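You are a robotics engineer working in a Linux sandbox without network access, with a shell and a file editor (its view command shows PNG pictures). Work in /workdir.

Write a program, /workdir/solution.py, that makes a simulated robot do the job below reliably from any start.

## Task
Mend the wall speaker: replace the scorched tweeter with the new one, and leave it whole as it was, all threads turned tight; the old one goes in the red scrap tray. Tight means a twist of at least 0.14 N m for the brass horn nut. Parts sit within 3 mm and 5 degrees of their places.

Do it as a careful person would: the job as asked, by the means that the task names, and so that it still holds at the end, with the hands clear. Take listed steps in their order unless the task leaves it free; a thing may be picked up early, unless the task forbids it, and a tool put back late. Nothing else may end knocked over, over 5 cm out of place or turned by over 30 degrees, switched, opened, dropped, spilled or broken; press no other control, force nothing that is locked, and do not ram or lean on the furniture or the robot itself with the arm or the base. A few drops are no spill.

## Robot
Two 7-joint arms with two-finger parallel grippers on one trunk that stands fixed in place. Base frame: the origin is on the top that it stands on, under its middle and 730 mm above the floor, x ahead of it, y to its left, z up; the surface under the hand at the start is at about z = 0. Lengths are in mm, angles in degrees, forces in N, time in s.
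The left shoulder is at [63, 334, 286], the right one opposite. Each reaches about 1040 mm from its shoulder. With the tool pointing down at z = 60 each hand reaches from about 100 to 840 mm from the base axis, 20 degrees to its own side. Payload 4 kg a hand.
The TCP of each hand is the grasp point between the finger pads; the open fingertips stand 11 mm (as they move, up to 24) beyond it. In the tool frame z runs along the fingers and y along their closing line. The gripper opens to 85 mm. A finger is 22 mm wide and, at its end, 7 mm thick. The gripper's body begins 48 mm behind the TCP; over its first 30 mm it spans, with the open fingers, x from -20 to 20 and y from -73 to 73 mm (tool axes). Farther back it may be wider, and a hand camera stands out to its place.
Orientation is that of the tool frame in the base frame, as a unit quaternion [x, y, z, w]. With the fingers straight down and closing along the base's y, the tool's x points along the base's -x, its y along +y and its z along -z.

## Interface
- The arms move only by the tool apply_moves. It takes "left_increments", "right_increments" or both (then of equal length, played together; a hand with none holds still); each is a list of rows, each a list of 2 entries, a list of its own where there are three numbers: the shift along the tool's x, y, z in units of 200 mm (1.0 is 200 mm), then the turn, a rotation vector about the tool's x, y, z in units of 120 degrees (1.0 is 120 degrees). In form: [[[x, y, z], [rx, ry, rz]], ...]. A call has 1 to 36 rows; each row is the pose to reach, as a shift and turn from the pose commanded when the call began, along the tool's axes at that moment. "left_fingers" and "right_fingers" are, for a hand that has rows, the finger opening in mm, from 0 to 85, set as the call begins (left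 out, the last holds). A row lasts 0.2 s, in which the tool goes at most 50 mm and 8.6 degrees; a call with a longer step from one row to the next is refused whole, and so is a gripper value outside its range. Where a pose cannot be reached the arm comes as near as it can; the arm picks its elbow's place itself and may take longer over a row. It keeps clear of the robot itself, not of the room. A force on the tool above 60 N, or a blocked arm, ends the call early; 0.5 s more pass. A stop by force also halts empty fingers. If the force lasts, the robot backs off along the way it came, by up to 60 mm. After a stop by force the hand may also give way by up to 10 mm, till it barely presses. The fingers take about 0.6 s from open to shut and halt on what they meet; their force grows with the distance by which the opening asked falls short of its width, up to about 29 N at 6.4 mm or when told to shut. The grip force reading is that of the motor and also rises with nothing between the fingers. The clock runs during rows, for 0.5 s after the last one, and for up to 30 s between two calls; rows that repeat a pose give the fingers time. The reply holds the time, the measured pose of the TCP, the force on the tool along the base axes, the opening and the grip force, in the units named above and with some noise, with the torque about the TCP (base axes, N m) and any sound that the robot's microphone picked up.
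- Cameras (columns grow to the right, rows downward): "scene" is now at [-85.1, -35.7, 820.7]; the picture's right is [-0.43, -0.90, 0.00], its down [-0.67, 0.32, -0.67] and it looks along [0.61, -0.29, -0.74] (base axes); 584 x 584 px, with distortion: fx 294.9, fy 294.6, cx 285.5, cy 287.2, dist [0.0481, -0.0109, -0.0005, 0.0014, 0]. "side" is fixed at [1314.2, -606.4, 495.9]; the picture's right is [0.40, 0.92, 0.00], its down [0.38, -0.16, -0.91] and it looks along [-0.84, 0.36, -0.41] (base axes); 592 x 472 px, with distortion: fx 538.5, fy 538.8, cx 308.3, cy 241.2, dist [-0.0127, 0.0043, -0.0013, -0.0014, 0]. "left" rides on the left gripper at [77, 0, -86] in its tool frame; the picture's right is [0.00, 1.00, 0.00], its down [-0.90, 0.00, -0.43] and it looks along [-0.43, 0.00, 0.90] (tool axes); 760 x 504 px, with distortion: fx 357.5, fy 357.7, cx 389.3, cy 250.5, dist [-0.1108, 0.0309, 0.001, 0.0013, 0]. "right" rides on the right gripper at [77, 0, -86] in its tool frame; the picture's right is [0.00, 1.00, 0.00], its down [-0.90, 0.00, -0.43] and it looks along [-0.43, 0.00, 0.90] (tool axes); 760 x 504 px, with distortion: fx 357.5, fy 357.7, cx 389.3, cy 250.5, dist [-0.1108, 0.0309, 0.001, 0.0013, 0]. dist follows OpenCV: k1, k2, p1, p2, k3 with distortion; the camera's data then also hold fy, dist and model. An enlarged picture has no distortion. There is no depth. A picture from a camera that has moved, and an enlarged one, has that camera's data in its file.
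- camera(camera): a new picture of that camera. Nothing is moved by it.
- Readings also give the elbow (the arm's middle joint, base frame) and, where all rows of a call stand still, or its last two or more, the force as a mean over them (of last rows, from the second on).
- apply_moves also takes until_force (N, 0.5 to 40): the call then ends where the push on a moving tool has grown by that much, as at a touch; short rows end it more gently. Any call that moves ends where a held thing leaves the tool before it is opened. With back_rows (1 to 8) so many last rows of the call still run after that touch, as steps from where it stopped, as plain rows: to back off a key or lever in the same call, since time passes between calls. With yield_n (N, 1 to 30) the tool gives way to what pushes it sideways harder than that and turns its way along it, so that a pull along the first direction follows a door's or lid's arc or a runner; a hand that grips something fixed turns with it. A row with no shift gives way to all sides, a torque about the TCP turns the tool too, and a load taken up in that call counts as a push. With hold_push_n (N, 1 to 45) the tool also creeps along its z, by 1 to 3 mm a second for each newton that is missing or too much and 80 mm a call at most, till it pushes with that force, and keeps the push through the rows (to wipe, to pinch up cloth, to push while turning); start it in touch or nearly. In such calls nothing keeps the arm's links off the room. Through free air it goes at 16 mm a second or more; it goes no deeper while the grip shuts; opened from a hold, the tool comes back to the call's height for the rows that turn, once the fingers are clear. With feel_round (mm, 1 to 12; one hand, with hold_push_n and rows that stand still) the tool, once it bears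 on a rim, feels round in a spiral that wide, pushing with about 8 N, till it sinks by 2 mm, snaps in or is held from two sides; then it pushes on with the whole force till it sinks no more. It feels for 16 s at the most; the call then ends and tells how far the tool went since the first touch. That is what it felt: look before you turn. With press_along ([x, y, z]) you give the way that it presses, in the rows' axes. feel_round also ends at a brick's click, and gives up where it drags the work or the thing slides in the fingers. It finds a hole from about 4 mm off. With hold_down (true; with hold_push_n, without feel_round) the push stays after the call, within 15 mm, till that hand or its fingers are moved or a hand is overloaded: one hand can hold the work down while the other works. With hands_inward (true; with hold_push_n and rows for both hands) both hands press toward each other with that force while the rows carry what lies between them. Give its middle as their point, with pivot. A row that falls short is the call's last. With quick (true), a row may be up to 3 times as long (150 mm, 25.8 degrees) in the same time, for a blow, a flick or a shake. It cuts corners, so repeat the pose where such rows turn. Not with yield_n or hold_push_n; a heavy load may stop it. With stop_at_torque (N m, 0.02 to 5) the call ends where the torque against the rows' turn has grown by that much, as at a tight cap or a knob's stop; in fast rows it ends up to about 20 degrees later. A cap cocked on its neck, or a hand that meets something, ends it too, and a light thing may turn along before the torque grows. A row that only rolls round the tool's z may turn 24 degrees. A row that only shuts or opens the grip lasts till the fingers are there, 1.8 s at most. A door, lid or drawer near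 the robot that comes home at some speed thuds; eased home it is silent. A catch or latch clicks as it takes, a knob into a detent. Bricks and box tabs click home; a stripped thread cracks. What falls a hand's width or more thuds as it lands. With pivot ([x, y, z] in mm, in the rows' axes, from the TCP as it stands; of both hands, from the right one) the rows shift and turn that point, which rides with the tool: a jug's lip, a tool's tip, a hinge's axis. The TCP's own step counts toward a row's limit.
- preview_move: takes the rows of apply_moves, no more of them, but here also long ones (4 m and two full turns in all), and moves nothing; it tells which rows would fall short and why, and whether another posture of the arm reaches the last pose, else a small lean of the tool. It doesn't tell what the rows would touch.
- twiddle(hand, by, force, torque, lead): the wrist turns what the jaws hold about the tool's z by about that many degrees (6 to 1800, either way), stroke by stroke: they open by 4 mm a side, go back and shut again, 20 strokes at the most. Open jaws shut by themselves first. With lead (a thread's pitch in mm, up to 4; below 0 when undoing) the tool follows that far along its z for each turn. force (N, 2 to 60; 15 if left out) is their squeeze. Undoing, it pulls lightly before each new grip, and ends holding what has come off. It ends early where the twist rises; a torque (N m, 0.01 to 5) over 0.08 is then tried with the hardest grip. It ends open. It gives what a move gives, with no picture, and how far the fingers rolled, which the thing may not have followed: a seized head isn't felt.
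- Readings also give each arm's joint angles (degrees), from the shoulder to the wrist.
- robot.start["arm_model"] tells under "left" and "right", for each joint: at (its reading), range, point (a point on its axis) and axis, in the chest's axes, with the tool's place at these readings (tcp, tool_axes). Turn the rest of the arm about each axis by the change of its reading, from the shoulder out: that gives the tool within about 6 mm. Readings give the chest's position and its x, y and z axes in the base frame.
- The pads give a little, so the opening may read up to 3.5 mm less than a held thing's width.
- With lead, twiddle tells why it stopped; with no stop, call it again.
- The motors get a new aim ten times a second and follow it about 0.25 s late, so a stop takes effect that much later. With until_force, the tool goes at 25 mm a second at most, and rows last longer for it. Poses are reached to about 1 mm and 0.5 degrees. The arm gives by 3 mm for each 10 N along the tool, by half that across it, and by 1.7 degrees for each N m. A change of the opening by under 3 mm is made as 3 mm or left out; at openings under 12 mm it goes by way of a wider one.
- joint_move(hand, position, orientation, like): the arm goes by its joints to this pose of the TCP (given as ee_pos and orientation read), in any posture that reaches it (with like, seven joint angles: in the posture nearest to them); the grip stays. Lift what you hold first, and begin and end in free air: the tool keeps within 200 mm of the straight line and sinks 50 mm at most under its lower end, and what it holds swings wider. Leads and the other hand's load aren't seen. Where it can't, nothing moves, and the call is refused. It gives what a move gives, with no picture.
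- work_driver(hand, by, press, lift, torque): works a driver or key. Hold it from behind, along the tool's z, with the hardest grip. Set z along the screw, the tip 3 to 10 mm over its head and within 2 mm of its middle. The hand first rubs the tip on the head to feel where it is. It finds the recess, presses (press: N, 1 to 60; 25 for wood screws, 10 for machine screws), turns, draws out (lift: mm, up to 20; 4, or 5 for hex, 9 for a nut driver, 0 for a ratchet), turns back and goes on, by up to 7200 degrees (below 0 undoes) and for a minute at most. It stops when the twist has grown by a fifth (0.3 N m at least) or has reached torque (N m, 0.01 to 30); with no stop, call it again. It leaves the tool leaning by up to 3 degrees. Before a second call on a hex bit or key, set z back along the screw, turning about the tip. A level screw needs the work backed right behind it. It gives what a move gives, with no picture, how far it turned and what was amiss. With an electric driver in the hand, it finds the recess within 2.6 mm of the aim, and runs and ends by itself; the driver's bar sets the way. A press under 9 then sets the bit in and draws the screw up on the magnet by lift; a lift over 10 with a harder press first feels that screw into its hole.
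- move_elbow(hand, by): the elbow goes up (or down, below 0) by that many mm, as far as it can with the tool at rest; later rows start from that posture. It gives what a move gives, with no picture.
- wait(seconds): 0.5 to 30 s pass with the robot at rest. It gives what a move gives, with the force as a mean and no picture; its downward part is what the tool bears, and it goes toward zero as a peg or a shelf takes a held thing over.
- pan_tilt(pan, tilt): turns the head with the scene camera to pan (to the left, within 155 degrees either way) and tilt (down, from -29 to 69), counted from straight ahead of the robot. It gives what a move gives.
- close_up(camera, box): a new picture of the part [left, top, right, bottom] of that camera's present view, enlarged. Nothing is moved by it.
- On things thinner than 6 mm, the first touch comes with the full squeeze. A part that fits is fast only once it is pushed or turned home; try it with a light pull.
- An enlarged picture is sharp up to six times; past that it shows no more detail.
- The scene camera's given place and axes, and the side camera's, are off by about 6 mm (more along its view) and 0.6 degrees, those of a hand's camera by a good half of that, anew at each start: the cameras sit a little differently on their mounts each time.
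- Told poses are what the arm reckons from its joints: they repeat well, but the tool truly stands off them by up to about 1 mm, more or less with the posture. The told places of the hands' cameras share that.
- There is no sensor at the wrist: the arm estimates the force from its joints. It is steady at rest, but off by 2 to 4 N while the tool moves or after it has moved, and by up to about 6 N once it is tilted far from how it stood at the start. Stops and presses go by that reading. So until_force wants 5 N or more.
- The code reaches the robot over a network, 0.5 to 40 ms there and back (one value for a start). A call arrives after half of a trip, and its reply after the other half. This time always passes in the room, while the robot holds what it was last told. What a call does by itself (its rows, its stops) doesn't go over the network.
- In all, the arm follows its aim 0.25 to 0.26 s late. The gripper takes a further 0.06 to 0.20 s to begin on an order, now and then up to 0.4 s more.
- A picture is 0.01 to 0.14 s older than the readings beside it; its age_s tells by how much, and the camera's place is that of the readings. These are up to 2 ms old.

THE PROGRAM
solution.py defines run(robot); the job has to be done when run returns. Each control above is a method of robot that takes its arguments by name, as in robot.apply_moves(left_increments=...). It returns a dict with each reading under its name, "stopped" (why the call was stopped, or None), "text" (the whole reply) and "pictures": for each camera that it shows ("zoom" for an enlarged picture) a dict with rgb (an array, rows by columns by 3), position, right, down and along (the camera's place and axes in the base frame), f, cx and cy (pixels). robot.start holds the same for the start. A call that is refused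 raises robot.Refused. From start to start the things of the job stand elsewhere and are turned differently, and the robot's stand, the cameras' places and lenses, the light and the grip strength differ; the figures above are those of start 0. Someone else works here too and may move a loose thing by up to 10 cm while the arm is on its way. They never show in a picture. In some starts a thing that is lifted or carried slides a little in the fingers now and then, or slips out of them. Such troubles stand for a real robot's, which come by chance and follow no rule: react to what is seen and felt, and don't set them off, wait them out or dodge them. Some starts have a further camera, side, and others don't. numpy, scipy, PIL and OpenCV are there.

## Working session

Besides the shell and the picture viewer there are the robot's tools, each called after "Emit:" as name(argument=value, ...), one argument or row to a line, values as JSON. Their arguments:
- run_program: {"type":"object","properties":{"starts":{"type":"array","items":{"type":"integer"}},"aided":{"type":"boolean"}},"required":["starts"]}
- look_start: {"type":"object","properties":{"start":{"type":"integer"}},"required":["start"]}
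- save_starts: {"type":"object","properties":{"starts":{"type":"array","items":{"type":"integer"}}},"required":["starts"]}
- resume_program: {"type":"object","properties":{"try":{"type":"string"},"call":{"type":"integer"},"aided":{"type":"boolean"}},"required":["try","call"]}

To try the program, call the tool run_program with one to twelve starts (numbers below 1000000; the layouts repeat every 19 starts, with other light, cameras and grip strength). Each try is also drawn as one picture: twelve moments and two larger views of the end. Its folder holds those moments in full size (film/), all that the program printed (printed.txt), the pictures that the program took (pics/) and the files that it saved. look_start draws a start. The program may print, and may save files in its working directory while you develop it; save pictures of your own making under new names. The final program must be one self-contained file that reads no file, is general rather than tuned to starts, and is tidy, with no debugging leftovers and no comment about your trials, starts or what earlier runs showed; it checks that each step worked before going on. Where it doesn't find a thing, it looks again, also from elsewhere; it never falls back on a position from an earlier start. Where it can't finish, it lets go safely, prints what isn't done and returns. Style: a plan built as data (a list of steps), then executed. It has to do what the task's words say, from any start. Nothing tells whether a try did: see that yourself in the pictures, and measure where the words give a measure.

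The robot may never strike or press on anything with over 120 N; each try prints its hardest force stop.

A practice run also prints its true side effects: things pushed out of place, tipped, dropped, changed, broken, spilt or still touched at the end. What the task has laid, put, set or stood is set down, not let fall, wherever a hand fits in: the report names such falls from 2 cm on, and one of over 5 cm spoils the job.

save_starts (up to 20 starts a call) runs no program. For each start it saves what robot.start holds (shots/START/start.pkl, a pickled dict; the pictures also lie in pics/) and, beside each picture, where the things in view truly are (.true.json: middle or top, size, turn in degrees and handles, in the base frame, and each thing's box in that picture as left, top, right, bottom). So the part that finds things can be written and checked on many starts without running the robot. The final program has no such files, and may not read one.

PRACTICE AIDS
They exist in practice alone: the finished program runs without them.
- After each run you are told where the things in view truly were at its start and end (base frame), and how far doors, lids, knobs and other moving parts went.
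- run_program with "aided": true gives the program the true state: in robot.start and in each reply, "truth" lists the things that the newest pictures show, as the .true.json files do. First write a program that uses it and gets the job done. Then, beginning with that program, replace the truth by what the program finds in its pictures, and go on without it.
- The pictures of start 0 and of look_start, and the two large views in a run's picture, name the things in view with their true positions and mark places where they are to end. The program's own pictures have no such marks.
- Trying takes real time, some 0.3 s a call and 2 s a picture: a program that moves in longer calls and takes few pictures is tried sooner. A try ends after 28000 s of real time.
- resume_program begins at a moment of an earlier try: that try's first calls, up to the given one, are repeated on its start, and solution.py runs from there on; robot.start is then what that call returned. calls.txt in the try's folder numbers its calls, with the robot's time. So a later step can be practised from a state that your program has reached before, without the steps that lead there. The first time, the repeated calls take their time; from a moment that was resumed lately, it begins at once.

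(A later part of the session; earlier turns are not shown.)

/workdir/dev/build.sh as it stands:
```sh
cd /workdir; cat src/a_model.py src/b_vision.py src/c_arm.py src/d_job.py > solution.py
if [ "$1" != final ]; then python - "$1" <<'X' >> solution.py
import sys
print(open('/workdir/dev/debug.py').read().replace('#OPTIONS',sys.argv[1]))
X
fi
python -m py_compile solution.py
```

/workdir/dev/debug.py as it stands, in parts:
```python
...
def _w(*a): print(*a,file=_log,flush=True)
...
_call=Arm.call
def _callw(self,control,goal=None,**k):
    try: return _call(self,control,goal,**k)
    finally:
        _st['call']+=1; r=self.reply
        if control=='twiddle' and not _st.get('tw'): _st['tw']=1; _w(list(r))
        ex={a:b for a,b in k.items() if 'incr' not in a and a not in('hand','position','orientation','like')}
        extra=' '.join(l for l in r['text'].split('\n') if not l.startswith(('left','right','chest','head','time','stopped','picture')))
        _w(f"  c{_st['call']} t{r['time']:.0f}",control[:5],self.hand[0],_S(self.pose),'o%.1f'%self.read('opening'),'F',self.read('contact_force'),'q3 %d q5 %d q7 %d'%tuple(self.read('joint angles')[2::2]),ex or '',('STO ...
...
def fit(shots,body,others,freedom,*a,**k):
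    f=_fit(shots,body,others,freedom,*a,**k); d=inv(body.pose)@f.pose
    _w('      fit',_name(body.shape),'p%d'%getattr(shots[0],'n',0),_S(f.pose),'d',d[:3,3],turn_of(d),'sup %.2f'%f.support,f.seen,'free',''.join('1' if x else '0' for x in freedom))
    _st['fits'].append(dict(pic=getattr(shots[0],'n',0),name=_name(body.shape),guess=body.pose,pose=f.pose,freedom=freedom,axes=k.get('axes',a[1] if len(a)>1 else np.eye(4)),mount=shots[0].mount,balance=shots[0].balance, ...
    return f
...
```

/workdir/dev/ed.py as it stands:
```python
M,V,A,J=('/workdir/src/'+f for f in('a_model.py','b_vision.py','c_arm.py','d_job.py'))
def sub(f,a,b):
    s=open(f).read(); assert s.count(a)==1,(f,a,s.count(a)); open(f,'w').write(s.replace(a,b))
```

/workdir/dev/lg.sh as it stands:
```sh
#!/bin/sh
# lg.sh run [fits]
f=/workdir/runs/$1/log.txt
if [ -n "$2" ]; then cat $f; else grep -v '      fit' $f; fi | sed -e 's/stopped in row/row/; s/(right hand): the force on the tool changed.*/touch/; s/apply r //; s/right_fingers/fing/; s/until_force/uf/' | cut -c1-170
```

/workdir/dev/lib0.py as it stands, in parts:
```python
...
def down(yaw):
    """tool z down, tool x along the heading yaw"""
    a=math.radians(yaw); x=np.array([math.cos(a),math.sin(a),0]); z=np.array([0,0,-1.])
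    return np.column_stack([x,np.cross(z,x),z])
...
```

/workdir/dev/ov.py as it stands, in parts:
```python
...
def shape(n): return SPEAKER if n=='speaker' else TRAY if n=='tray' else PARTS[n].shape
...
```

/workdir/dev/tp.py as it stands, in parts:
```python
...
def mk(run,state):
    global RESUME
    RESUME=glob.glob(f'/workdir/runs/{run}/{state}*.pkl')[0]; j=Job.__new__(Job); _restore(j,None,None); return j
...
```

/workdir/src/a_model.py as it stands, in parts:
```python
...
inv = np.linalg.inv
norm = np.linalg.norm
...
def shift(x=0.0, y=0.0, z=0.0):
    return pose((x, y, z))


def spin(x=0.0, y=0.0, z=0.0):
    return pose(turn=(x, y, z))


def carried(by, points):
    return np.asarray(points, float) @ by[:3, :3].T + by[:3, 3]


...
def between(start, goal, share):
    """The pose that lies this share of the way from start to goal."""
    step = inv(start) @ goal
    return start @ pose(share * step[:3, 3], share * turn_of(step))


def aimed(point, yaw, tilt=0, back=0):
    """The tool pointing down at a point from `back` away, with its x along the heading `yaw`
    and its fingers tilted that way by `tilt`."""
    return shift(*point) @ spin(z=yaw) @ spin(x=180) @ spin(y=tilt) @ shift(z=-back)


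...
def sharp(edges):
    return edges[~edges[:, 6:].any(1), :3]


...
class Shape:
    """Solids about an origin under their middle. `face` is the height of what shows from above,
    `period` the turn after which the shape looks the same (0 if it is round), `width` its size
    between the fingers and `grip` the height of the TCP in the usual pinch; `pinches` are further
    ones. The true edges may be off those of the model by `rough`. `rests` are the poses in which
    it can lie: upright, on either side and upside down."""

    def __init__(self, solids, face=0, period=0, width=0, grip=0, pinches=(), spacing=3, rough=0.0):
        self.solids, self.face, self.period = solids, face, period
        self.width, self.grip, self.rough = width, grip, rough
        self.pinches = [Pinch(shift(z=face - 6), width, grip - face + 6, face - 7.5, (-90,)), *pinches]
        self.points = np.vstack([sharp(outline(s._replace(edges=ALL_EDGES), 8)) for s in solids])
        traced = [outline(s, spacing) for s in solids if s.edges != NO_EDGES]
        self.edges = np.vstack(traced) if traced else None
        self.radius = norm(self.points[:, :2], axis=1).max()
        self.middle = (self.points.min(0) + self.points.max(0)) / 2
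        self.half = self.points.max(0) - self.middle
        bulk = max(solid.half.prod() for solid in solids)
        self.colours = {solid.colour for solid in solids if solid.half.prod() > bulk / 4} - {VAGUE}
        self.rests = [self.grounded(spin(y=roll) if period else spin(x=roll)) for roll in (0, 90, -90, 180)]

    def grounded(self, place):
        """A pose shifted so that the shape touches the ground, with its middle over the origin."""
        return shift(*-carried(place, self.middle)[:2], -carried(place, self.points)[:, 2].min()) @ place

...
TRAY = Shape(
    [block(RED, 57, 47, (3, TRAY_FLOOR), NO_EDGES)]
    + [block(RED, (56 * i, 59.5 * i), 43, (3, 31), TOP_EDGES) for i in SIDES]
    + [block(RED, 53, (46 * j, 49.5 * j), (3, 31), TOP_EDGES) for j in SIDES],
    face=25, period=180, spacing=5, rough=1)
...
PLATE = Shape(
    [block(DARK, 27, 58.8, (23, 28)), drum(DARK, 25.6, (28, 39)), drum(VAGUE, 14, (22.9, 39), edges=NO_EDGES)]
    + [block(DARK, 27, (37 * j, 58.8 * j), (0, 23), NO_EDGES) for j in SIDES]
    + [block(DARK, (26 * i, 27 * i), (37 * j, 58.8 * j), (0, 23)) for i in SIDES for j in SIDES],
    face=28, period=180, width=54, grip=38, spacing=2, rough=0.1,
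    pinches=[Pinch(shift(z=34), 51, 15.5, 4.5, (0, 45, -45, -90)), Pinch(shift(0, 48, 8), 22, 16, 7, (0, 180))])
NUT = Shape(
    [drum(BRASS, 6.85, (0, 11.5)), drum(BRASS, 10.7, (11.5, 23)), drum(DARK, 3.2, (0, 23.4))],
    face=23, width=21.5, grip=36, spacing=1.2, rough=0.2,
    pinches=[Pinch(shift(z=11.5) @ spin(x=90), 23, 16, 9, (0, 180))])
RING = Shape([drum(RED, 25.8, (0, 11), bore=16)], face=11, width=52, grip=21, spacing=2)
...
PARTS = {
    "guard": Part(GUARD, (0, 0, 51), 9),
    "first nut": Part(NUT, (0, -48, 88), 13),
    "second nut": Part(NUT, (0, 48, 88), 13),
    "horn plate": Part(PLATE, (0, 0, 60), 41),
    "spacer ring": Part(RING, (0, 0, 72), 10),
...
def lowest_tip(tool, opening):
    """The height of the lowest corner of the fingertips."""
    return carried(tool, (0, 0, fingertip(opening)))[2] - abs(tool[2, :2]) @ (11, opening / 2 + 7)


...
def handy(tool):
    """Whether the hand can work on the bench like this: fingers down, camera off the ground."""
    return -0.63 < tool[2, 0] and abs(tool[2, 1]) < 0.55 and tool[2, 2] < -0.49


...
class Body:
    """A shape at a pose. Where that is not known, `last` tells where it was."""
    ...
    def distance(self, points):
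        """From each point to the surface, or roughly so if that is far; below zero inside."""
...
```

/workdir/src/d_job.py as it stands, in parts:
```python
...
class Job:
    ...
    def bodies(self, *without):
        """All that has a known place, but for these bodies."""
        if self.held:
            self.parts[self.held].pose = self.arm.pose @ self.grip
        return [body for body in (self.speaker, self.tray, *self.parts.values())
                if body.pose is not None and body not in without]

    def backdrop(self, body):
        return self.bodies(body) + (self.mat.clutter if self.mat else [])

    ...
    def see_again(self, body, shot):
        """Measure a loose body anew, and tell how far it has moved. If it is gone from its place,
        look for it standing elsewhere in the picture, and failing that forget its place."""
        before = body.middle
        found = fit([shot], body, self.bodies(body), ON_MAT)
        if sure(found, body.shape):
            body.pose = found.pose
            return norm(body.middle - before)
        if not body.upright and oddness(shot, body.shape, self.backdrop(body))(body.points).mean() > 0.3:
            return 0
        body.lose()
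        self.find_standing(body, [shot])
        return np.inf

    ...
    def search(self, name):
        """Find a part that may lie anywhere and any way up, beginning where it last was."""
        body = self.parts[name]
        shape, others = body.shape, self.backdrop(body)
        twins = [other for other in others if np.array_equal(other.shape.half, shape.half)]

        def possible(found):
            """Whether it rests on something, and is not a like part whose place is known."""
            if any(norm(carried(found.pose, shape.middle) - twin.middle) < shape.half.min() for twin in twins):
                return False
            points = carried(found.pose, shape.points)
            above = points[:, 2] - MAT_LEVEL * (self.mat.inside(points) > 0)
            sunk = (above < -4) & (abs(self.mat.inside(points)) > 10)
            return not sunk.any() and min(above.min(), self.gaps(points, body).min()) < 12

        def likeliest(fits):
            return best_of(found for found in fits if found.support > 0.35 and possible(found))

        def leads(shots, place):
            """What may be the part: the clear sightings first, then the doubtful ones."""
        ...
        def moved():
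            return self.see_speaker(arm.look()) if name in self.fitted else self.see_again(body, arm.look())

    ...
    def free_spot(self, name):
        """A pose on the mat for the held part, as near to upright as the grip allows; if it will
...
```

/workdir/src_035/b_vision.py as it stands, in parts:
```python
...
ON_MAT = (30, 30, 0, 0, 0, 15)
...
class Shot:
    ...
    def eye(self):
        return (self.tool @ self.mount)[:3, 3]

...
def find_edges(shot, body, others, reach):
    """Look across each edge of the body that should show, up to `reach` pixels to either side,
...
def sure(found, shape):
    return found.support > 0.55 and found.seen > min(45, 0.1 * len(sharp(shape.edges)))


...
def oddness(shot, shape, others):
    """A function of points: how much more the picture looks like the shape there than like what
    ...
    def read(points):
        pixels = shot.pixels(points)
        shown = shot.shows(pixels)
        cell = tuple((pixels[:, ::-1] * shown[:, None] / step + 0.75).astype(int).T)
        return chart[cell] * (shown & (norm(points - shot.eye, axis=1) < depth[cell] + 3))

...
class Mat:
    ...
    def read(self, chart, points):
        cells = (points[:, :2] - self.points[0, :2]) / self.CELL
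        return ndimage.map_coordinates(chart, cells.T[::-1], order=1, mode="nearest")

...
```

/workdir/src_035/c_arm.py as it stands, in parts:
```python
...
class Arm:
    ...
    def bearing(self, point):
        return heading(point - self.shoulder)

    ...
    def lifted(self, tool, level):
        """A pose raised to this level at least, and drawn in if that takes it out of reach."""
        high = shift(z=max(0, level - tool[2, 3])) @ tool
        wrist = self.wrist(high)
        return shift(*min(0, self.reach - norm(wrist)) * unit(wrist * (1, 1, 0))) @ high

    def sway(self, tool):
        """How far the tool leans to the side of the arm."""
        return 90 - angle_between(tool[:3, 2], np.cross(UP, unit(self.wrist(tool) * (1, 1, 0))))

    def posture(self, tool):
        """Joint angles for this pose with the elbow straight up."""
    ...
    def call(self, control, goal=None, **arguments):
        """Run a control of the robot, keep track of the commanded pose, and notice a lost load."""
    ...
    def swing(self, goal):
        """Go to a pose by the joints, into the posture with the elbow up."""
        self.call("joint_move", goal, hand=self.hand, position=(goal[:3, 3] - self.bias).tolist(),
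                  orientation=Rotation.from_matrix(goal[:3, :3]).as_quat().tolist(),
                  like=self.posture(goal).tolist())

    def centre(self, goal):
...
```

```bash
cd /workdir && python - <<'X'
exec(open('dev/ed.py').read())
sub(J,'''        twins = [other for other in others if np.array_equal(other.shape.half, shape.half)]

        def possible(found):
            """Whether it rests on something, and is not a like part whose place is known."""
            if any(norm(carried(found.pose, shape.middle) - twin.middle) < shape.half.min() for twin in twins):
                return False
            points = carried(found.pose, shape.points)
''','''        known = [part for part in self.parts.values() if part in others]

        def possible(found):
            """Whether it rests on something, and does not fill the place of another part."""
            points = carried(found.pose, shape.points)
            if any((part.distance(points) < 2.5).mean() > 0.75 for part in known):
                return False
''')
sub(J,'''        """Measure a loose body anew, and tell how far it has moved. If it is gone from its place,
        look for it standing elsewhere in the picture, and failing that forget its place."""
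        before = body.middle
        found = fit([shot], body, self.bodies(body), ON_MAT)
        if sure(found, body.shape):
            body.pose = found.pose
            return norm(body.middle - before)
        if not body.upright and oddness(shot, body.shape, self.backdrop(body))(body.points).mean() > 0.3:
            return 0
''','''        """Measure a loose body anew, and tell how far it is seen to have moved. If it is gone from
        its place, look for it standing elsewhere in the picture, and failing that forget its place."""
        before, others = body.middle, self.bodies(body)
        if find_edges(shot, body, others, 1).telling.sum() < 1.5 * body.shape.telltale:
            return 0
        found = fit([shot], body, others, ON_MAT)
        if sure(found, body.shape):
            body.pose = found.pose
            return norm(body.middle - before)
        if not body.upright and oddness(shot, body.shape, self.backdrop(body))(body.points).mean() > 0.3:
            return 0
''')
sub(V,'''    return found.support > 0.55 and found.seen > min(45, 0.1 * len(sharp(shape.edges)))
''','''    return found.support > 0.55 and found.seen > shape.telltale
''')
sub(M,'''        self.edges = np.vstack(traced) if traced else None
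''','''        self.edges = np.vstack(traced) if traced else None
        self.telltale = min(45, 0.1 * sum(len(sharp(edges)) for edges in traced))
''')
sub(M,'''    ones. The true edges may be off those of the model by `rough`. `rests` are the poses in which
    it can lie: upright, on either side and upside down."""''','''    ones. The true edges may be off those of the model by `rough`, and `telltale` points on them
    are enough to know it by. `rests` are the poses in which it can lie: upright, on either side
    and upside down."""''')
X
python - <<'X'
exec(open('/workdir/src/a_model.py').read())
for n,p in PARTS.items(): print(n,p.shape.telltale)
print(TRAY.telltale)
old=Body(PARTS['old tweeter'].shape,shift(z=44))
for z in (61,60,63,72): print(z,(old.distance(carried(shift(z=z),RING.points))<2.5).mean())
for r in NUT.rests: print((Body(NUT,np.eye(4)).distance(carried(r,NUT.points))<2.5).mean())
print((Body(PLATE,shift(z=60)).distance(carried(shift(0,48,88),NUT.points))<2.5).mean())
X
for r in 035_start122 039_start145 039_start150; do grep -E 'fit (tray|first nut|horn plate|guard|spacer ring|old tweeter|new tweeter)' runs/$r/log.txt | grep 'free 110001' | awk '{for(i=1;i<=NF;i++) if($i=="sup" && $(i+1)>0.55) print $2,$3~/^p[0-9]/?"":$3, int($(i+2)/$(i+1))}' | sort -k1,1 -k3,3n | awk '{k=$1; v=$NF; if(!(k in m)||v<m[k]) m[k]=v} END{for(k in m) printf "%s %d; ",k,m[k]; print ""}'; done; ls runs/039_start142/rec* runs/039_start148/rec*
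```

```text
guard 45
first nut 21.400000000000002
second nut 21.400000000000002
horn plate 45
spacer ring 26.200000000000003
old tweeter 41.300000000000004
new tweeter 41.300000000000004
16.8
61 1.0
60 1.0
63 1.0
72 0.5
1.0
0.5952380952380952
0.5952380952380952
0.8333333333333334
0.3333333333333333
first 57; spacer 91; guard 112; new 156; old 123; horn 112; tray 45; 
first 62; spacer 89; guard 119; new 115; old 122; horn 111; tray 46; 
first 53; spacer 80; guard 78; new 145; old 124; horn 110; tray 45; 
runs/039_start142/rec_07_c163.pkl
runs/039_start142/rec_07_c191.pkl
runs/039_start142/rec_07_c193.pkl
runs/039_start142/rec_07_c195.pkl
runs/039_start148/rec_04_c95.pkl
runs/039_start148/rec_11_c292.pkl
runs/039_start148/rec_13_c389.pkl
runs/039_start148/rec_13_c473.pkl
runs/039_start148/rec_13_c558.pkl
runs/039_start148/rec_13_c643.pkl
```

```bash
cd /workdir && sh dev/build.sh "RESUME='/workdir/runs/039_start142/rec_07_c163.pkl'; STEPS=2"
```

```text
(no output)
```

Emit:
resume_program(
  try="039_start142",
  call=163,
)

```text
start 142: the program ran to its end; ended at 745 s after 64 calls; force stops 0; side effects: none; picture: runs/040_start142/film.png
truly, at the start (base frame, mm): new tweeter middle [834.0, -658.0, 29.0], turned -59.0 degrees; tweeter spacer ring middle [614.0, -407.0, 88.0], turned 135.0 degrees; horn plate middle [614.0, -407.0, 90.0], turned 135.0 degrees; brass horn nut middle [648.0, -373.0, 110.0], turned 135.0 degrees; brass horn nut middle [581.0, -441.0, 110.0], turned 135.0 degrees; tweeter guard middle [614.0, -407.0, 98.0], turned 135.0 degrees; scorched tweeter middle [614.0, -407.0, 73.0], turned 135.0 degrees; horn scrap top [408.0, -271.0, 14.0], turned 135.0 degrees; speaker leaflet middle [465.0, -595.0,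 173.0], turned 135.0 degrees; repair work board middle [581.0, -479.0, 20.0], turned 135.0 degrees; wall speaker middle [663.0, -455.0, 61.0], turned 135.0 degrees; red scrap tray middle [408.0, -271.0, 25.0], turned 135.0 degrees
truly, at the end (base frame, mm): new tweeter middle [629.0, -245.0, 29.0], turned -60.0 degrees; tweeter spacer ring middle [531.0, -288.0, 16.0], turned -37.0 degrees; horn plate middle [552.0, -183.0, 30.0], turned 135.0 degrees; brass horn nut middle [699.0, -321.0, 22.0], turned 40.0 degrees; brass horn nut middle [496.0, -350.0, 22.0], turned 44.0 degrees; tweeter guard middle [467.0, -120.0, 47.0], turned 135.0 degrees; scorched tweeter middle [409.0, -270.0, 33.0], turned 135.0 degrees; horn scrap top [408.0, -271.0, 14.0], turned 135.0 degrees; red scrap tray middle [408.0, -271.0, 25.0], turned 135.0 degrees; repair work board middle [581.0, -479.0, 20.0], turned 135.0 degrees; speaker leaflet middle [466.0, -595.0, 173.0], turned 135.0 degrees; wall speaker middle [662.0, -455.0, 61.0], turned 135.0 degrees; clip microphone box middle [444.0, 484.0, 16.0], turned 49.0 degrees
The speaker is mended.
real s 57
```

```bash
cd /workdir && sh dev/build.sh "RESUME='/workdir/runs/039_start148/rec_13_c389.pkl'"
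```

```text
(no output)
```

Emit:
resume_program(
  try="039_start148",
  call=389,
)

```text
start 148: the program ran to its end; ended at 1271 s after 48 calls; force stops 0; side effects: none; picture: runs/041_start148/film.png
truly, at the start (base frame, mm): new tweeter middle [874.0, -676.0, 29.0], turned -164.0 degrees; tweeter spacer ring middle [615.0, -406.0, 88.0], turned 135.0 degrees; horn plate middle [615.0, -406.0, 90.0], turned 135.0 degrees; brass horn nut middle [649.0, -372.0, 110.0], turned 135.0 degrees; brass horn nut middle [581.0, -440.0, 110.0], turned 135.0 degrees; tweeter guard middle [615.0, -406.0, 98.0], turned 135.0 degrees; scorched tweeter middle [615.0, -406.0, 73.0], turned 135.0 degrees; horn scrap top [408.0, -271.0, 14.0], turned 135.0 degrees; speaker leaflet middle [466.0, -595.0, 173.0], turned 135.0 degrees; repair work board middle [581.0, -479.0, 20.0], turned 135.0 degrees; red scrap tray middle [408.0, -271.0, 25.0], turned 135.0 degrees; wall speaker middle [663.0, -454.0, 61.0], turned 135.0 degrees
truly, at the end (base frame, mm): new tweeter middle [614.0, -406.0, 73.0], turned -164.0 degrees; tweeter spacer ring middle [615.0, -406.0, 88.0], turned 135.0 degrees; horn plate middle [615.0, -407.0, 90.0], turned 135.0 degrees; brass horn nut middle [648.0, -372.0, 110.0], turned 102.0 degrees; brass horn nut middle [475.0, -311.0, 22.0], turned -44.0 degrees; tweeter guard middle [468.0, -120.0, 47.0], turned 135.0 degrees; scorched tweeter middle [410.0, -269.0, 33.0], turned 135.0 degrees; horn scrap top [408.0, -271.0, 14.0], turned 135.0 degrees; red scrap tray middle [408.0, -271.0, 25.0], turned 135.0 degrees; speaker leaflet middle [466.0, -595.0, 173.0], turned 135.0 degrees; wall speaker middle [662.0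, -454.0, 61.0], turned 135.0 degrees; repair work board middle [581.0, -479.0, 20.0], turned 135.0 degrees; clip microphone box middle [444.0, 484.0, 16.0], turned 49.0 degrees
screw on second nut: it found no way there; nothing moved
screw on second nut: it found no way there; nothing moved
screw on second nut: it found no way there; nothing moved
screw on second nut: it found no way there; nothing moved
screw on second nut: it found no way there; nothing moved
Not done: screw on second nut; fit part guard; withdraw
real s 81
```

```bash
cd /workdir && sh dev/lg.sh 041_start148 | head -44 | cut -c1-150; tail -3 runs/041_start148/calls.txt | cut -c1-400; sh dev/lg.sh 039_start148 | grep -E 'c40[45] '; grep -E '^ *(404|405|406) ' runs/039_start148/calls.txt | cut -c1-400
```

```text
> recover second nut
  c390 t1171 wait r [123.3 45.4 122.5 y-89.8 t-0.1 -0.0] o0.0 F [0.7, 0.2, -0.4] q3 -2 q5 1 q7 46 {'seconds': 1}  
> let_go
  c391 t1172 [123.3 45.4 122.4 y-89.8 t-0.1 -0.0] o14.0 F [0.7, 0.2, -0.5] q3 -2 q5 1 q7 46 {'fing': 14.0}  
  c392 t1173 [123.4 45.5 153.4 y-89.8 t-0.1 -0.0] o14.0 F [0.7, -0.3, -0.6] q3 -3 q5 1 q7 46   
  c393 t1175 [123.5 45.6 198.2 y-89.8 t-0.1 -0.0] o14.0 F [1.3, -1.5, -1.1] q3 -3 q5 1 q7 46   
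  c394 t1177 [0.0 0.5 290.9 y-89.8 t-0.1 -0.0] o85.2 F [0.7, 0.3, -0.6] q3 -2 q5 1 q7 52 {'fing': 85.0}  
  c395 PIC 106 zoom 1.0
=== step 13 call 395
> screw_on second nut
> approach second nut
> search second nut
  c396 t1178 [53.7 45.6 250.9 y-89.8 t-0.0 0.1] o85.2 F [1.8, 0.8, -0.8] q3 -2 q5 1 q7 52 {'fing': 85.0}  
  c397 PIC 107 zoom 1.0
  c398 t1180 [193.9 46.0 250.8 y-89.8 t-0.0 0.1] o85.2 F [1.3, -0.2, -0.7] q3 -6 q5 1 q7 39 {'fing': 85.0}  
  c399 PIC 108 zoom 1.0
  c400 t1188 [96.5 31.0 142.3 y-89.8 t-0.0 0.1] o85.2 F [-0.2, -0.2, 1.2] q3 -3 q5 2 q7 46 {'fing': 85.0}  
  c401 PIC 109 zoom 2.3
  c402 t1190 [236.5 31.4 141.9 y-89.8 t-0.0 0.1] o85.2 F [1.5, 0.0, 0.2] q3 -5 q5 3 q7 31 {'fing': 85.0}  
  c403 PIC 110 zoom 2.3
      found [166.5 31.4 21.2 y38.7 t0.3 0.2] tilt 180 low 9.5 cpu 12.1
> best_grasp second nut
      pinch 0 [166.7 31.4 36.6 y-0.0 t-29.7 0.0] 46 cpu 2.3
  c404 t1199 [236.9 31.0 210.6 y-89.7 t0.1 0.1] o85.2 F [0.5, 0.6, 0.3] q3 -6 q5 2 q7 32   
  c405 t1202 joint r [216.1 31.7 210.6 y-0.2 t-29.4 0.3] o85.2 F [-0.3, -0.7, -0.1] q3 -2 q5 41 q7 74   
  c406 t1203 [216.5 31.9 123.4 y0.0 t-29.8 0.1] o46.4 F [0.5, -0.9, 1.6] q3 2 q5 57 q7 54 {'fing': 46.0}  
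  c407 PIC 111 zoom 1.0
  c408 t1205 [182.0 30.7 64.6 y0.2 t-29.8 -0.1] o46.4 F [-0.4, -0.6, 0.3] q3 12 q5 74 q7 39   
  c409 PIC 112 zoom 1.0
  c410 t1206 [180.8 30.8 62.8 y0.1 t-29.8 -0.1] o46.4 F [-0.4, -0.3, 0.6] q3 13 q5 75 q7 38   
  c411 t1209 [165.7 31.4 36.6 y0.1 t-29.8 -0.1] o46.4 F [0.5, 1.9, 1.3] q3 17 q5 87 q7 26 {'uf': 6}  
  c412 PIC 113 zoom 1.0
> close_on second nut
  c413 t1210 [165.9 31.3 36.8 y0.0 t-29.8 0.1] o21.6 F [0.5, 1.5, 0.5] q3 17 q5 87 q7 26 {'fing': 0.0}  
  c414 PIC 114 zoom 2.3
     grip [1.8  0.01 3.42] lean 149.8 seen [1.8  0.01 3.42]
  c415 t1213 [165.7 30.8 48.8 y0.0 t-29.8 0.1] o21.6 F [0.3, -0.5, -0.2] q3 16 q5 81 q7 33 {'uf': 25}  
> stand_up second nut
> lay_aside second nut
> free_spot second nut
      [127.4 -98.9 33.4 y180.0 t0.0 0.0] tool [127.3 -98.7 37.3 y90.0 t-30.2 0.1] cpu 4.0
> put
  c416 t1220 [165.9 31.0 239.2 y0.0 t-29.7 0.0] o21.6 F [-0.6, -0.3, 0.6] q3 -3 q5 39 q7 86   
  c417 t1220 joint r [165.9 31.0 239.2 y0.0 t-29.7 0.0] o21.6 F [-0.6, -0.3, 0.6] q3 -3 q5 39 q7 86   
430 1268.1 s apply_moves
431 1269.4 s apply_moves
432 1271.1 s apply_moves
  c404 t1196 [237.4 31.1 210.5 y-90.2 t0.1 0.0] o85.2 F [0.6, -0.1, -0.7] q3 -6 q5 2 q7 32   
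  c405 t1198 joint r [217.4 31.1 209.8 y0.2 t-30.3 -0.2] o85.2 F [-0.3, 0.0, -0.7] q3 -2 q5 43 q7 73   
404 1195.7 s apply_moves
405 1198.5 s joint_move
406 1200.0 s apply_moves
```

```bash
cd /workdir && cat dev/tp.py; ls runs/041_start148/*.pkl
```

```text
# offline planner test
import sys,glob,types
src=open('/workdir/solution.py').read().replace("open('log.txt','w')","sys.stdout")
exec(src)
def mk(run,state):
    global RESUME
    RESUME=glob.glob(f'/workdir/runs/{run}/{state}*.pkl')[0]; j=Job.__new__(Job); _restore(j,None,None); return j
def sim(j,name,P):
    j.held=None; j.fitted.discard(name); b=j.parts[name]; B=j.speaker.pose.copy(); B[2,3]=0; b.pose=B@P
    print('###',name,_S(b.pose))
    for k in range(4):
        try:
            g=j.best_grasp(name); T=b.pose@g.hold
            j.arm.reply=dict(j.arm.reply); j.arm.reply['right_ee_pos']=T[:3,3]-j.arm.bias; j.arm.reply['right_orientation']=Rotation.from_matrix(T[:3,:3]).as_quat()
            j.held,j.pinch,j.grip=name,g.pinch,inv(g.hold); s=j.free_spot(name); j.held=None; b.pose=s
        except Trouble as e: j.held=None; return
        if b.upright: break
def lying(shape,x,y,yaw,roll,level=10):
    R=spin(z=yaw)@(spin(y=roll) if shape.period else spin(x=roll)); m=carried(R,shape.middle)
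    return shift(x-m[0],y-m[1],level-carried(R,shape.points)[:,2].min())@R
runs/041_start148/fits.pkl
runs/041_start148/rec_13_c417.pkl
runs/041_start148/rec_13_c420.pkl
runs/041_start148/rec_13_c423.pkl
runs/041_start148/rec_13_c426.pkl
runs/041_start148/srch_13_c395.pkl
runs/041_start148/state_13_c395.pkl
```

```bash
cd /workdir && cat > /tmp/t1.py <<'X'
exec(open('/workdir/dev/tp.py').read())
j=mk('041_start148','rec_13_c417'); name='second nut'; body=j.parts[name]; j.bodies()
for k,rest in enumerate(NUT.rests):
  for short in (0,12):
    poised = body.shape.grounded(rest @ inv(j.grip) @ spin(y=-short) @ j.grip)
    tool = poised @ inv(j.grip)
    print(k,short,handy(tool),tool[2,:3],lowest_tip(tool,j.pinch.width))
s=j.free_spot(name); T=s@inv(j.grip); print(j.arm.posture(T), j.arm.posture(j.arm.lifted(T,240)), j.arm.read('joint angles'))
print(j.arm.sway(T))
X
python /tmp/t1.py
```

```text
0 0 False [ 0.5  -0.    0.86] 10.633677417602048
0 12 False [ 0.67 -0.    0.74] 7.426776577192936
1 0 True [ 0.86  0.   -0.5 ] -10.568442531279757
1 12 True [ 0.74  0.   -0.67] -7.769572190764146
2 0 False [-0.86 -0.    0.5 ] 12.37770447698472
2 12 False [-0.74 -0.    0.67] 14.227869439583746
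3 0 True [-0.5   0.   -0.86] 1.6849787396759055
3 12 False [-0.67  0.   -0.74] 3.833702068320906
> free_spot second nut
      [127.4 -98.9 33.4 y180.0 t0.0 0.0] tool [127.3 -98.7 37.3 y90.0 t-30.2 0.1] cpu 3.9
[ -3.7   43.86   0.   110.92 -79.63  22.59 -56.67] [  -3.7    22.28    0.     99.94  -34.25   42.18 -108.69] [19.5, 11.5, -3.4, 115.8, 39.3, 47.9, 86.5]
22.201856573032188
```

```bash
cd /workdir && python - <<'X'
exec(open('dev/ed.py').read())
sub(A,'''        """Go to a pose by the joints, into the posture with the elbow up."""
        self.call("joint_move", goal, hand=self.hand, position=(goal[:3, 3] - self.bias).tolist(),
                  orientation=Rotation.from_matrix(goal[:3, :3]).as_quat().tolist(),
                  like=self.posture(goal).tolist())
''','''        """Go to a pose by the joints, into the posture with the elbow up; if there is no direct
        way, then by an upright pose half way."""
        def by_joints(tool):
            self.call("joint_move", tool, hand=self.hand, position=(tool[:3, 3] - self.bias).tolist(),
                      orientation=Rotation.from_matrix(tool[:3, :3]).as_quat().tolist(),
                      like=self.posture(tool).tolist())

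        try:
            by_joints(goal)
        except self.robot.Refused:
            middle = between(self.aim, goal, 0.5)[:3, 3]
            by_joints(self.lifted(aimed(middle, self.bearing(middle)), 0))
            by_joints(goal)
''')
X
python - <<'X'
import re
s=open('/workdir/dev/debug.py').read()
s=s.replace('''    try: return _call(self,control,goal,**k)
    finally:
        _st['call']+=1; r=self.reply''','''    try: return _call(self,control,goal,**k)
    except self.robot.Refused as e: _w('  REFUSED',control,e); raise
    finally:
        _st['call']+=1; r=self.reply''')
open('/workdir/dev/debug.py','w').write(s)
X
sed -n '416,420p' runs/041_start148/calls.txt; sh dev/build.sh "RESUME='/workdir/runs/039_start148/rec_13_c389.pkl'"
```

```text
416 1220.0 s apply_moves
417 1221.5 s wait
418 1226.5 s apply_moves
419 1228.0 s wait
420 1232.9 s apply_moves
```

Emit:
resume_program(
  try="039_start148",
  call=389,
)

```text
start 148: the program ran to its end; ended at 1710 s after 188 calls; force stops 0; side effects: none; picture: runs/042_start148/film.png
truly, at the start (base frame, mm): new tweeter middle [874.0, -676.0, 29.0], turned -164.0 degrees; tweeter spacer ring middle [615.0, -406.0, 88.0], turned 135.0 degrees; horn plate middle [615.0, -406.0, 90.0], turned 135.0 degrees; brass horn nut middle [649.0, -372.0, 110.0], turned 135.0 degrees; brass horn nut middle [581.0, -440.0, 110.0], turned 135.0 degrees; tweeter guard middle [615.0, -406.0, 98.0], turned 135.0 degrees; scorched tweeter middle [615.0, -406.0, 73.0], turned 135.0 degrees; horn scrap top [408.0, -271.0, 14.0], turned 135.0 degrees; speaker leaflet middle [466.0, -595.0, 173.0], turned 135.0 degrees; repair work board middle [581.0, -479.0, 20.0], turned 135.0 degrees; red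 scrap tray middle [408.0, -271.0, 25.0], turned 135.0 degrees; wall speaker middle [663.0, -454.0, 61.0], turned 135.0 degrees
truly, at the end (base frame, mm): new tweeter middle [614.0, -406.0, 73.0], turned -163.0 degrees; tweeter spacer ring middle [614.0, -406.0, 88.0], turned 135.0 degrees; horn plate middle [615.0, -407.0, 90.0], turned 135.0 degrees; brass horn nut middle [648.0, -372.0, 110.0], turned 102.0 degrees; brass horn nut middle [580.0, -440.0, 110.0], turned 71.0 degrees; tweeter guard middle [614.0, -406.0, 98.0], turned 135.0 degrees; scorched tweeter middle [410.0, -269.0, 33.0], turned 135.0 degrees; horn scrap top [408.0, -271.0, 14.0], turned 135.0 degrees; wall speaker middle [662.0, -454.0, 61.0], turned 135.0 degrees; speaker leaflet middle [466.0, -595.0, 173.0], turned 135.0 degrees; repair work board middle [582.0, -479.0, 20.0], turned 135.0 degrees; red scrap tray middle [408.0, -271.0, 25.0], turned 135.0 degrees; clip microphone box middle [444.0, 484.0, 16.0], turned 49.0 degrees
The speaker is mended.
real s 410
```

```bash
cd /workdir; ls runs | tail -4; sh dev/lg.sh 042_start148 | grep -E 'found|pinch|tool|REFUSED|^!|===|joint' | cut -c1-150
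```

```text
039_start151
040_start142
041_start148
042_start148
=== step 13 call 395
      found [166.5 31.4 21.1 y118.8 t-0.3 0.3] tilt 180 low 9.4 cpu 12.1
      pinch 0 [166.7 31.4 36.5 y-0.1 t-29.6 0.1] 46 cpu 2.3
  c405 t1202 joint r [216.0 31.5 210.2 y-0.2 t-29.7 -0.1] o85.2 F [0.0, -0.6, 0.1] q3 -1 q5 41 q7 74   
      [127.4 -98.9 33.4 y-180.0 t0.0 0.0] tool [127.4 -98.4 37.5 y89.9 t-30.0 -0.2] cpu 3.9
  REFUSED joint_move it found no way there; nothing moved
  c417 t1220 joint r [165.5 30.9 238.9 y-0.1 t-29.7 0.1] o21.6 F [-0.7, -0.4, 0.8] q3 -2 q5 39 q7 86   
  c418 t1225 joint r [146.7 -33.3 238.5 y-128.8 t0.2 -0.2] o21.2 F [0.9, 0.0, -0.4] q3 0 q5 0 q7 0   
  c419 t1231 joint r [127.3 -98.7 239.5 y90.2 t-29.8 -0.3] o21.2 F [1.0, 0.5, 1.1] q3 1 q5 -34 q7 -108   
  c429 t1251 joint r [57.7 -98.6 249.8 y-90.0 t0.1 -0.2] o34.8 F [0.4, 0.3, 0.6] q3 -1 q5 0 q7 41   
      found [127.5 -98.8 21.8 y152.8 t0.0 0.4] tilt 180 low 10.0 cpu 19.1
      pinch 0 [129.6 -106.6 37.2 y-74.9 t-30.3 -0.3] 46 cpu 0.2
      [119.0 -10.0 20.4 y-150.0 t-0.0 90.0] tool [121.0 -13.4 28.8 y120.3 t60.4 -0.2] cpu 3.1
  c450 t1307 joint r [121.3 -13.3 242.9 y120.0 t60.3 -0.2] o21.2 F [-1.7, -1.0, 0.0] q3 3 q5 41 q7 -135   
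  c460 t1329 joint r [43.0 0.2 250.2 y-90.2 t0.1 0.0] o35.2 F [0.8, -0.9, 0.4] q3 -1 q5 0 q7 49   
      found [112.8 0.5 20.1 y-149.0 t-0.0 89.7] tilt 90 low 9.6 cpu 11.5
      pinch 0 [113.7 7.1 38.2 y-59.0 t-0.3 15.0] 34 cpu 0.9
      [141.5 -68.1 20.4 y0.0 t-0.0 -90.0] tool [141.7 -51.1 39.2 y-90.4 t-0.1 -0.1] cpu 1.2
      found [142.3 -57.2 20.1 y179.3 t-0.2 88.7] tilt 89 low 9.6 cpu 12.4
      pinch 0 [142.4 -43.0 36.5 y89.3 t-33.7 -0.0] 46 cpu 0.3
  c497 t1400 joint r [142.7 12.5 209.8 y89.5 t-33.6 -0.1] o85.2 F [0.0, 2.0, 0.8] q3 1 q5 -51 q7 -78   
      [138.6 -29.6 10.0 y-150.0 t0.0 -0.0] tool [146.8 -43.7 36.5 y119.5 t55.1 -0.4] cpu 9.3
  c510 t1431 joint r [146.6 -44.1 245.0 y119.5 t55.0 -0.3] o20.0 F [-2.2, -2.0, 0.6] q3 2 q5 37 q7 -134   
      pinch 0 [138.8 -29.9 46.0 y-90.0 t-0.0 0.0] 46 cpu 0.2
  c521 t1453 joint r [138.8 -30.0 209.8 y-89.9 t-0.3 0.1] o34.0 F [-0.9, -0.4, 0.2] q3 -1 q5 1 q7 39   
['stopped', 'text', 'time', 'left_ee_pos', 'left_orientation', 'left_contact_force', 'left_mean force', 'left_torque', 'left_opening', 'left_gripper_f
  c550 t1673 joint r [-0.3 48.1 210.4 y-90.2 t0.0 -0.1] o31.2 F [-1.0, 1.1, 0.5] q3 -1 q5 1 q7 56   
=== step 14 call 552
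      pinch 0 [306.7 -99.2 85.0 y-90.2 t-0.0 0.0] 78 cpu 0.1
=== step 15 call 576
```

View /workdir/runs/042_start148/film.png

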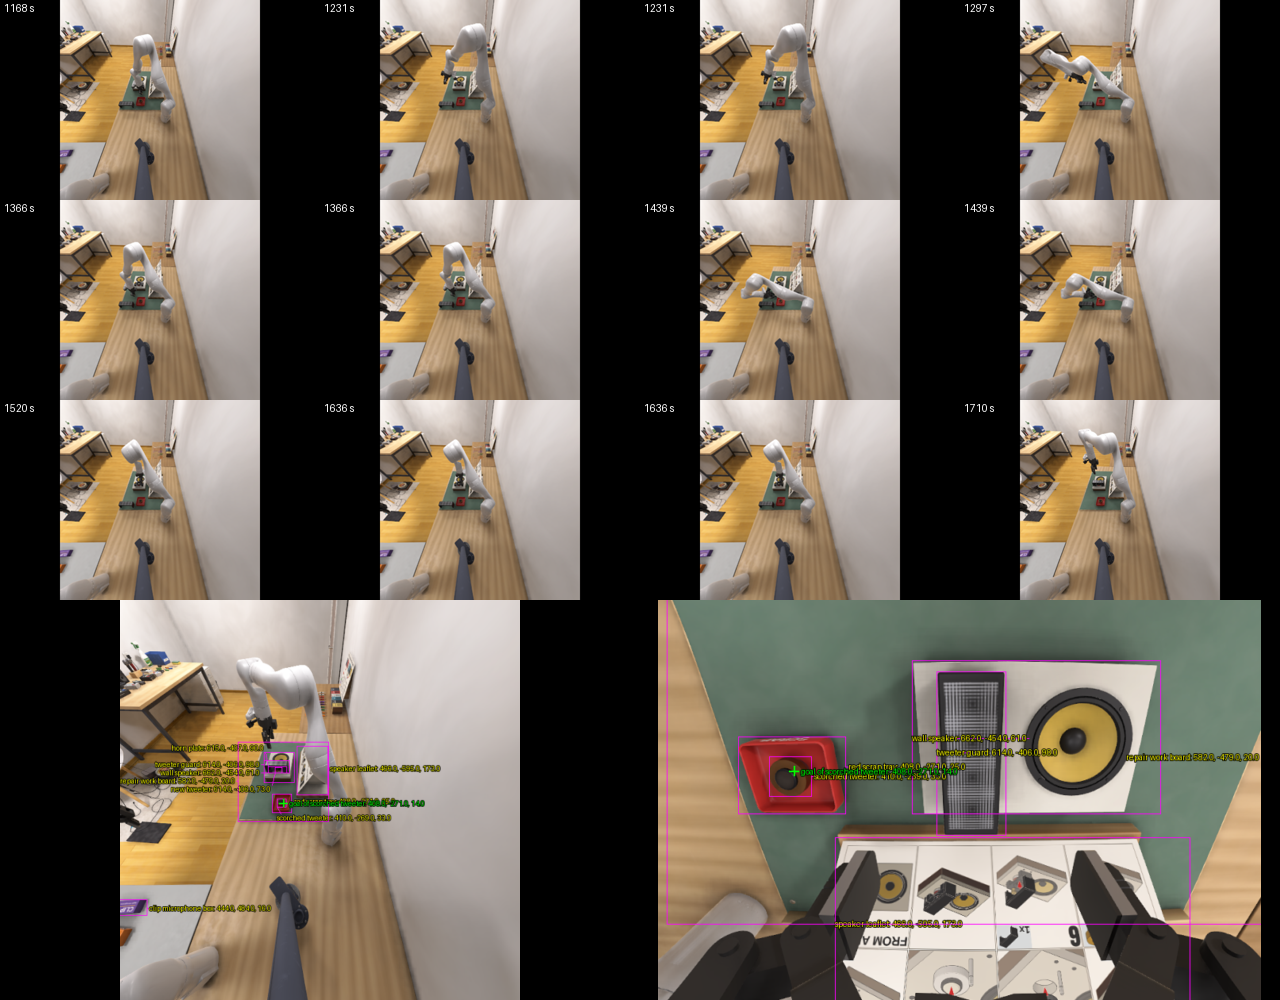

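```bash
cd /workdir && python - <<'X'
s=open('/workdir/dev/debug.py').read()
s=s.replace("""    except self.robot.Refused as e: _w('  REFUSED',control,e); raise""","""    except self.robot.Refused as e: _w('  REFUSED',control,e); _st['call']-=1; raise""")
open('/workdir/dev/debug.py','w').write(s)
X
cp -r src src_043; sh dev/build.sh final; wc -l solution.py; grep -nE 'open\(|pickle|import ' solution.py; python -m pyflakes solution.py 2>&1 | head
```

```text
1659 solution.py
8:import math
9:from collections import namedtuple
10:from contextlib import suppress
11:from functools import lru_cache
12:from itertools import chain, product
14:import cv2
15:import numpy as np
16:from scipy import ndimage
17:from scipy.optimize import least_squares
18:from scipy.spatial.transform import Rotation
python3.13: No module named pyflakes
```

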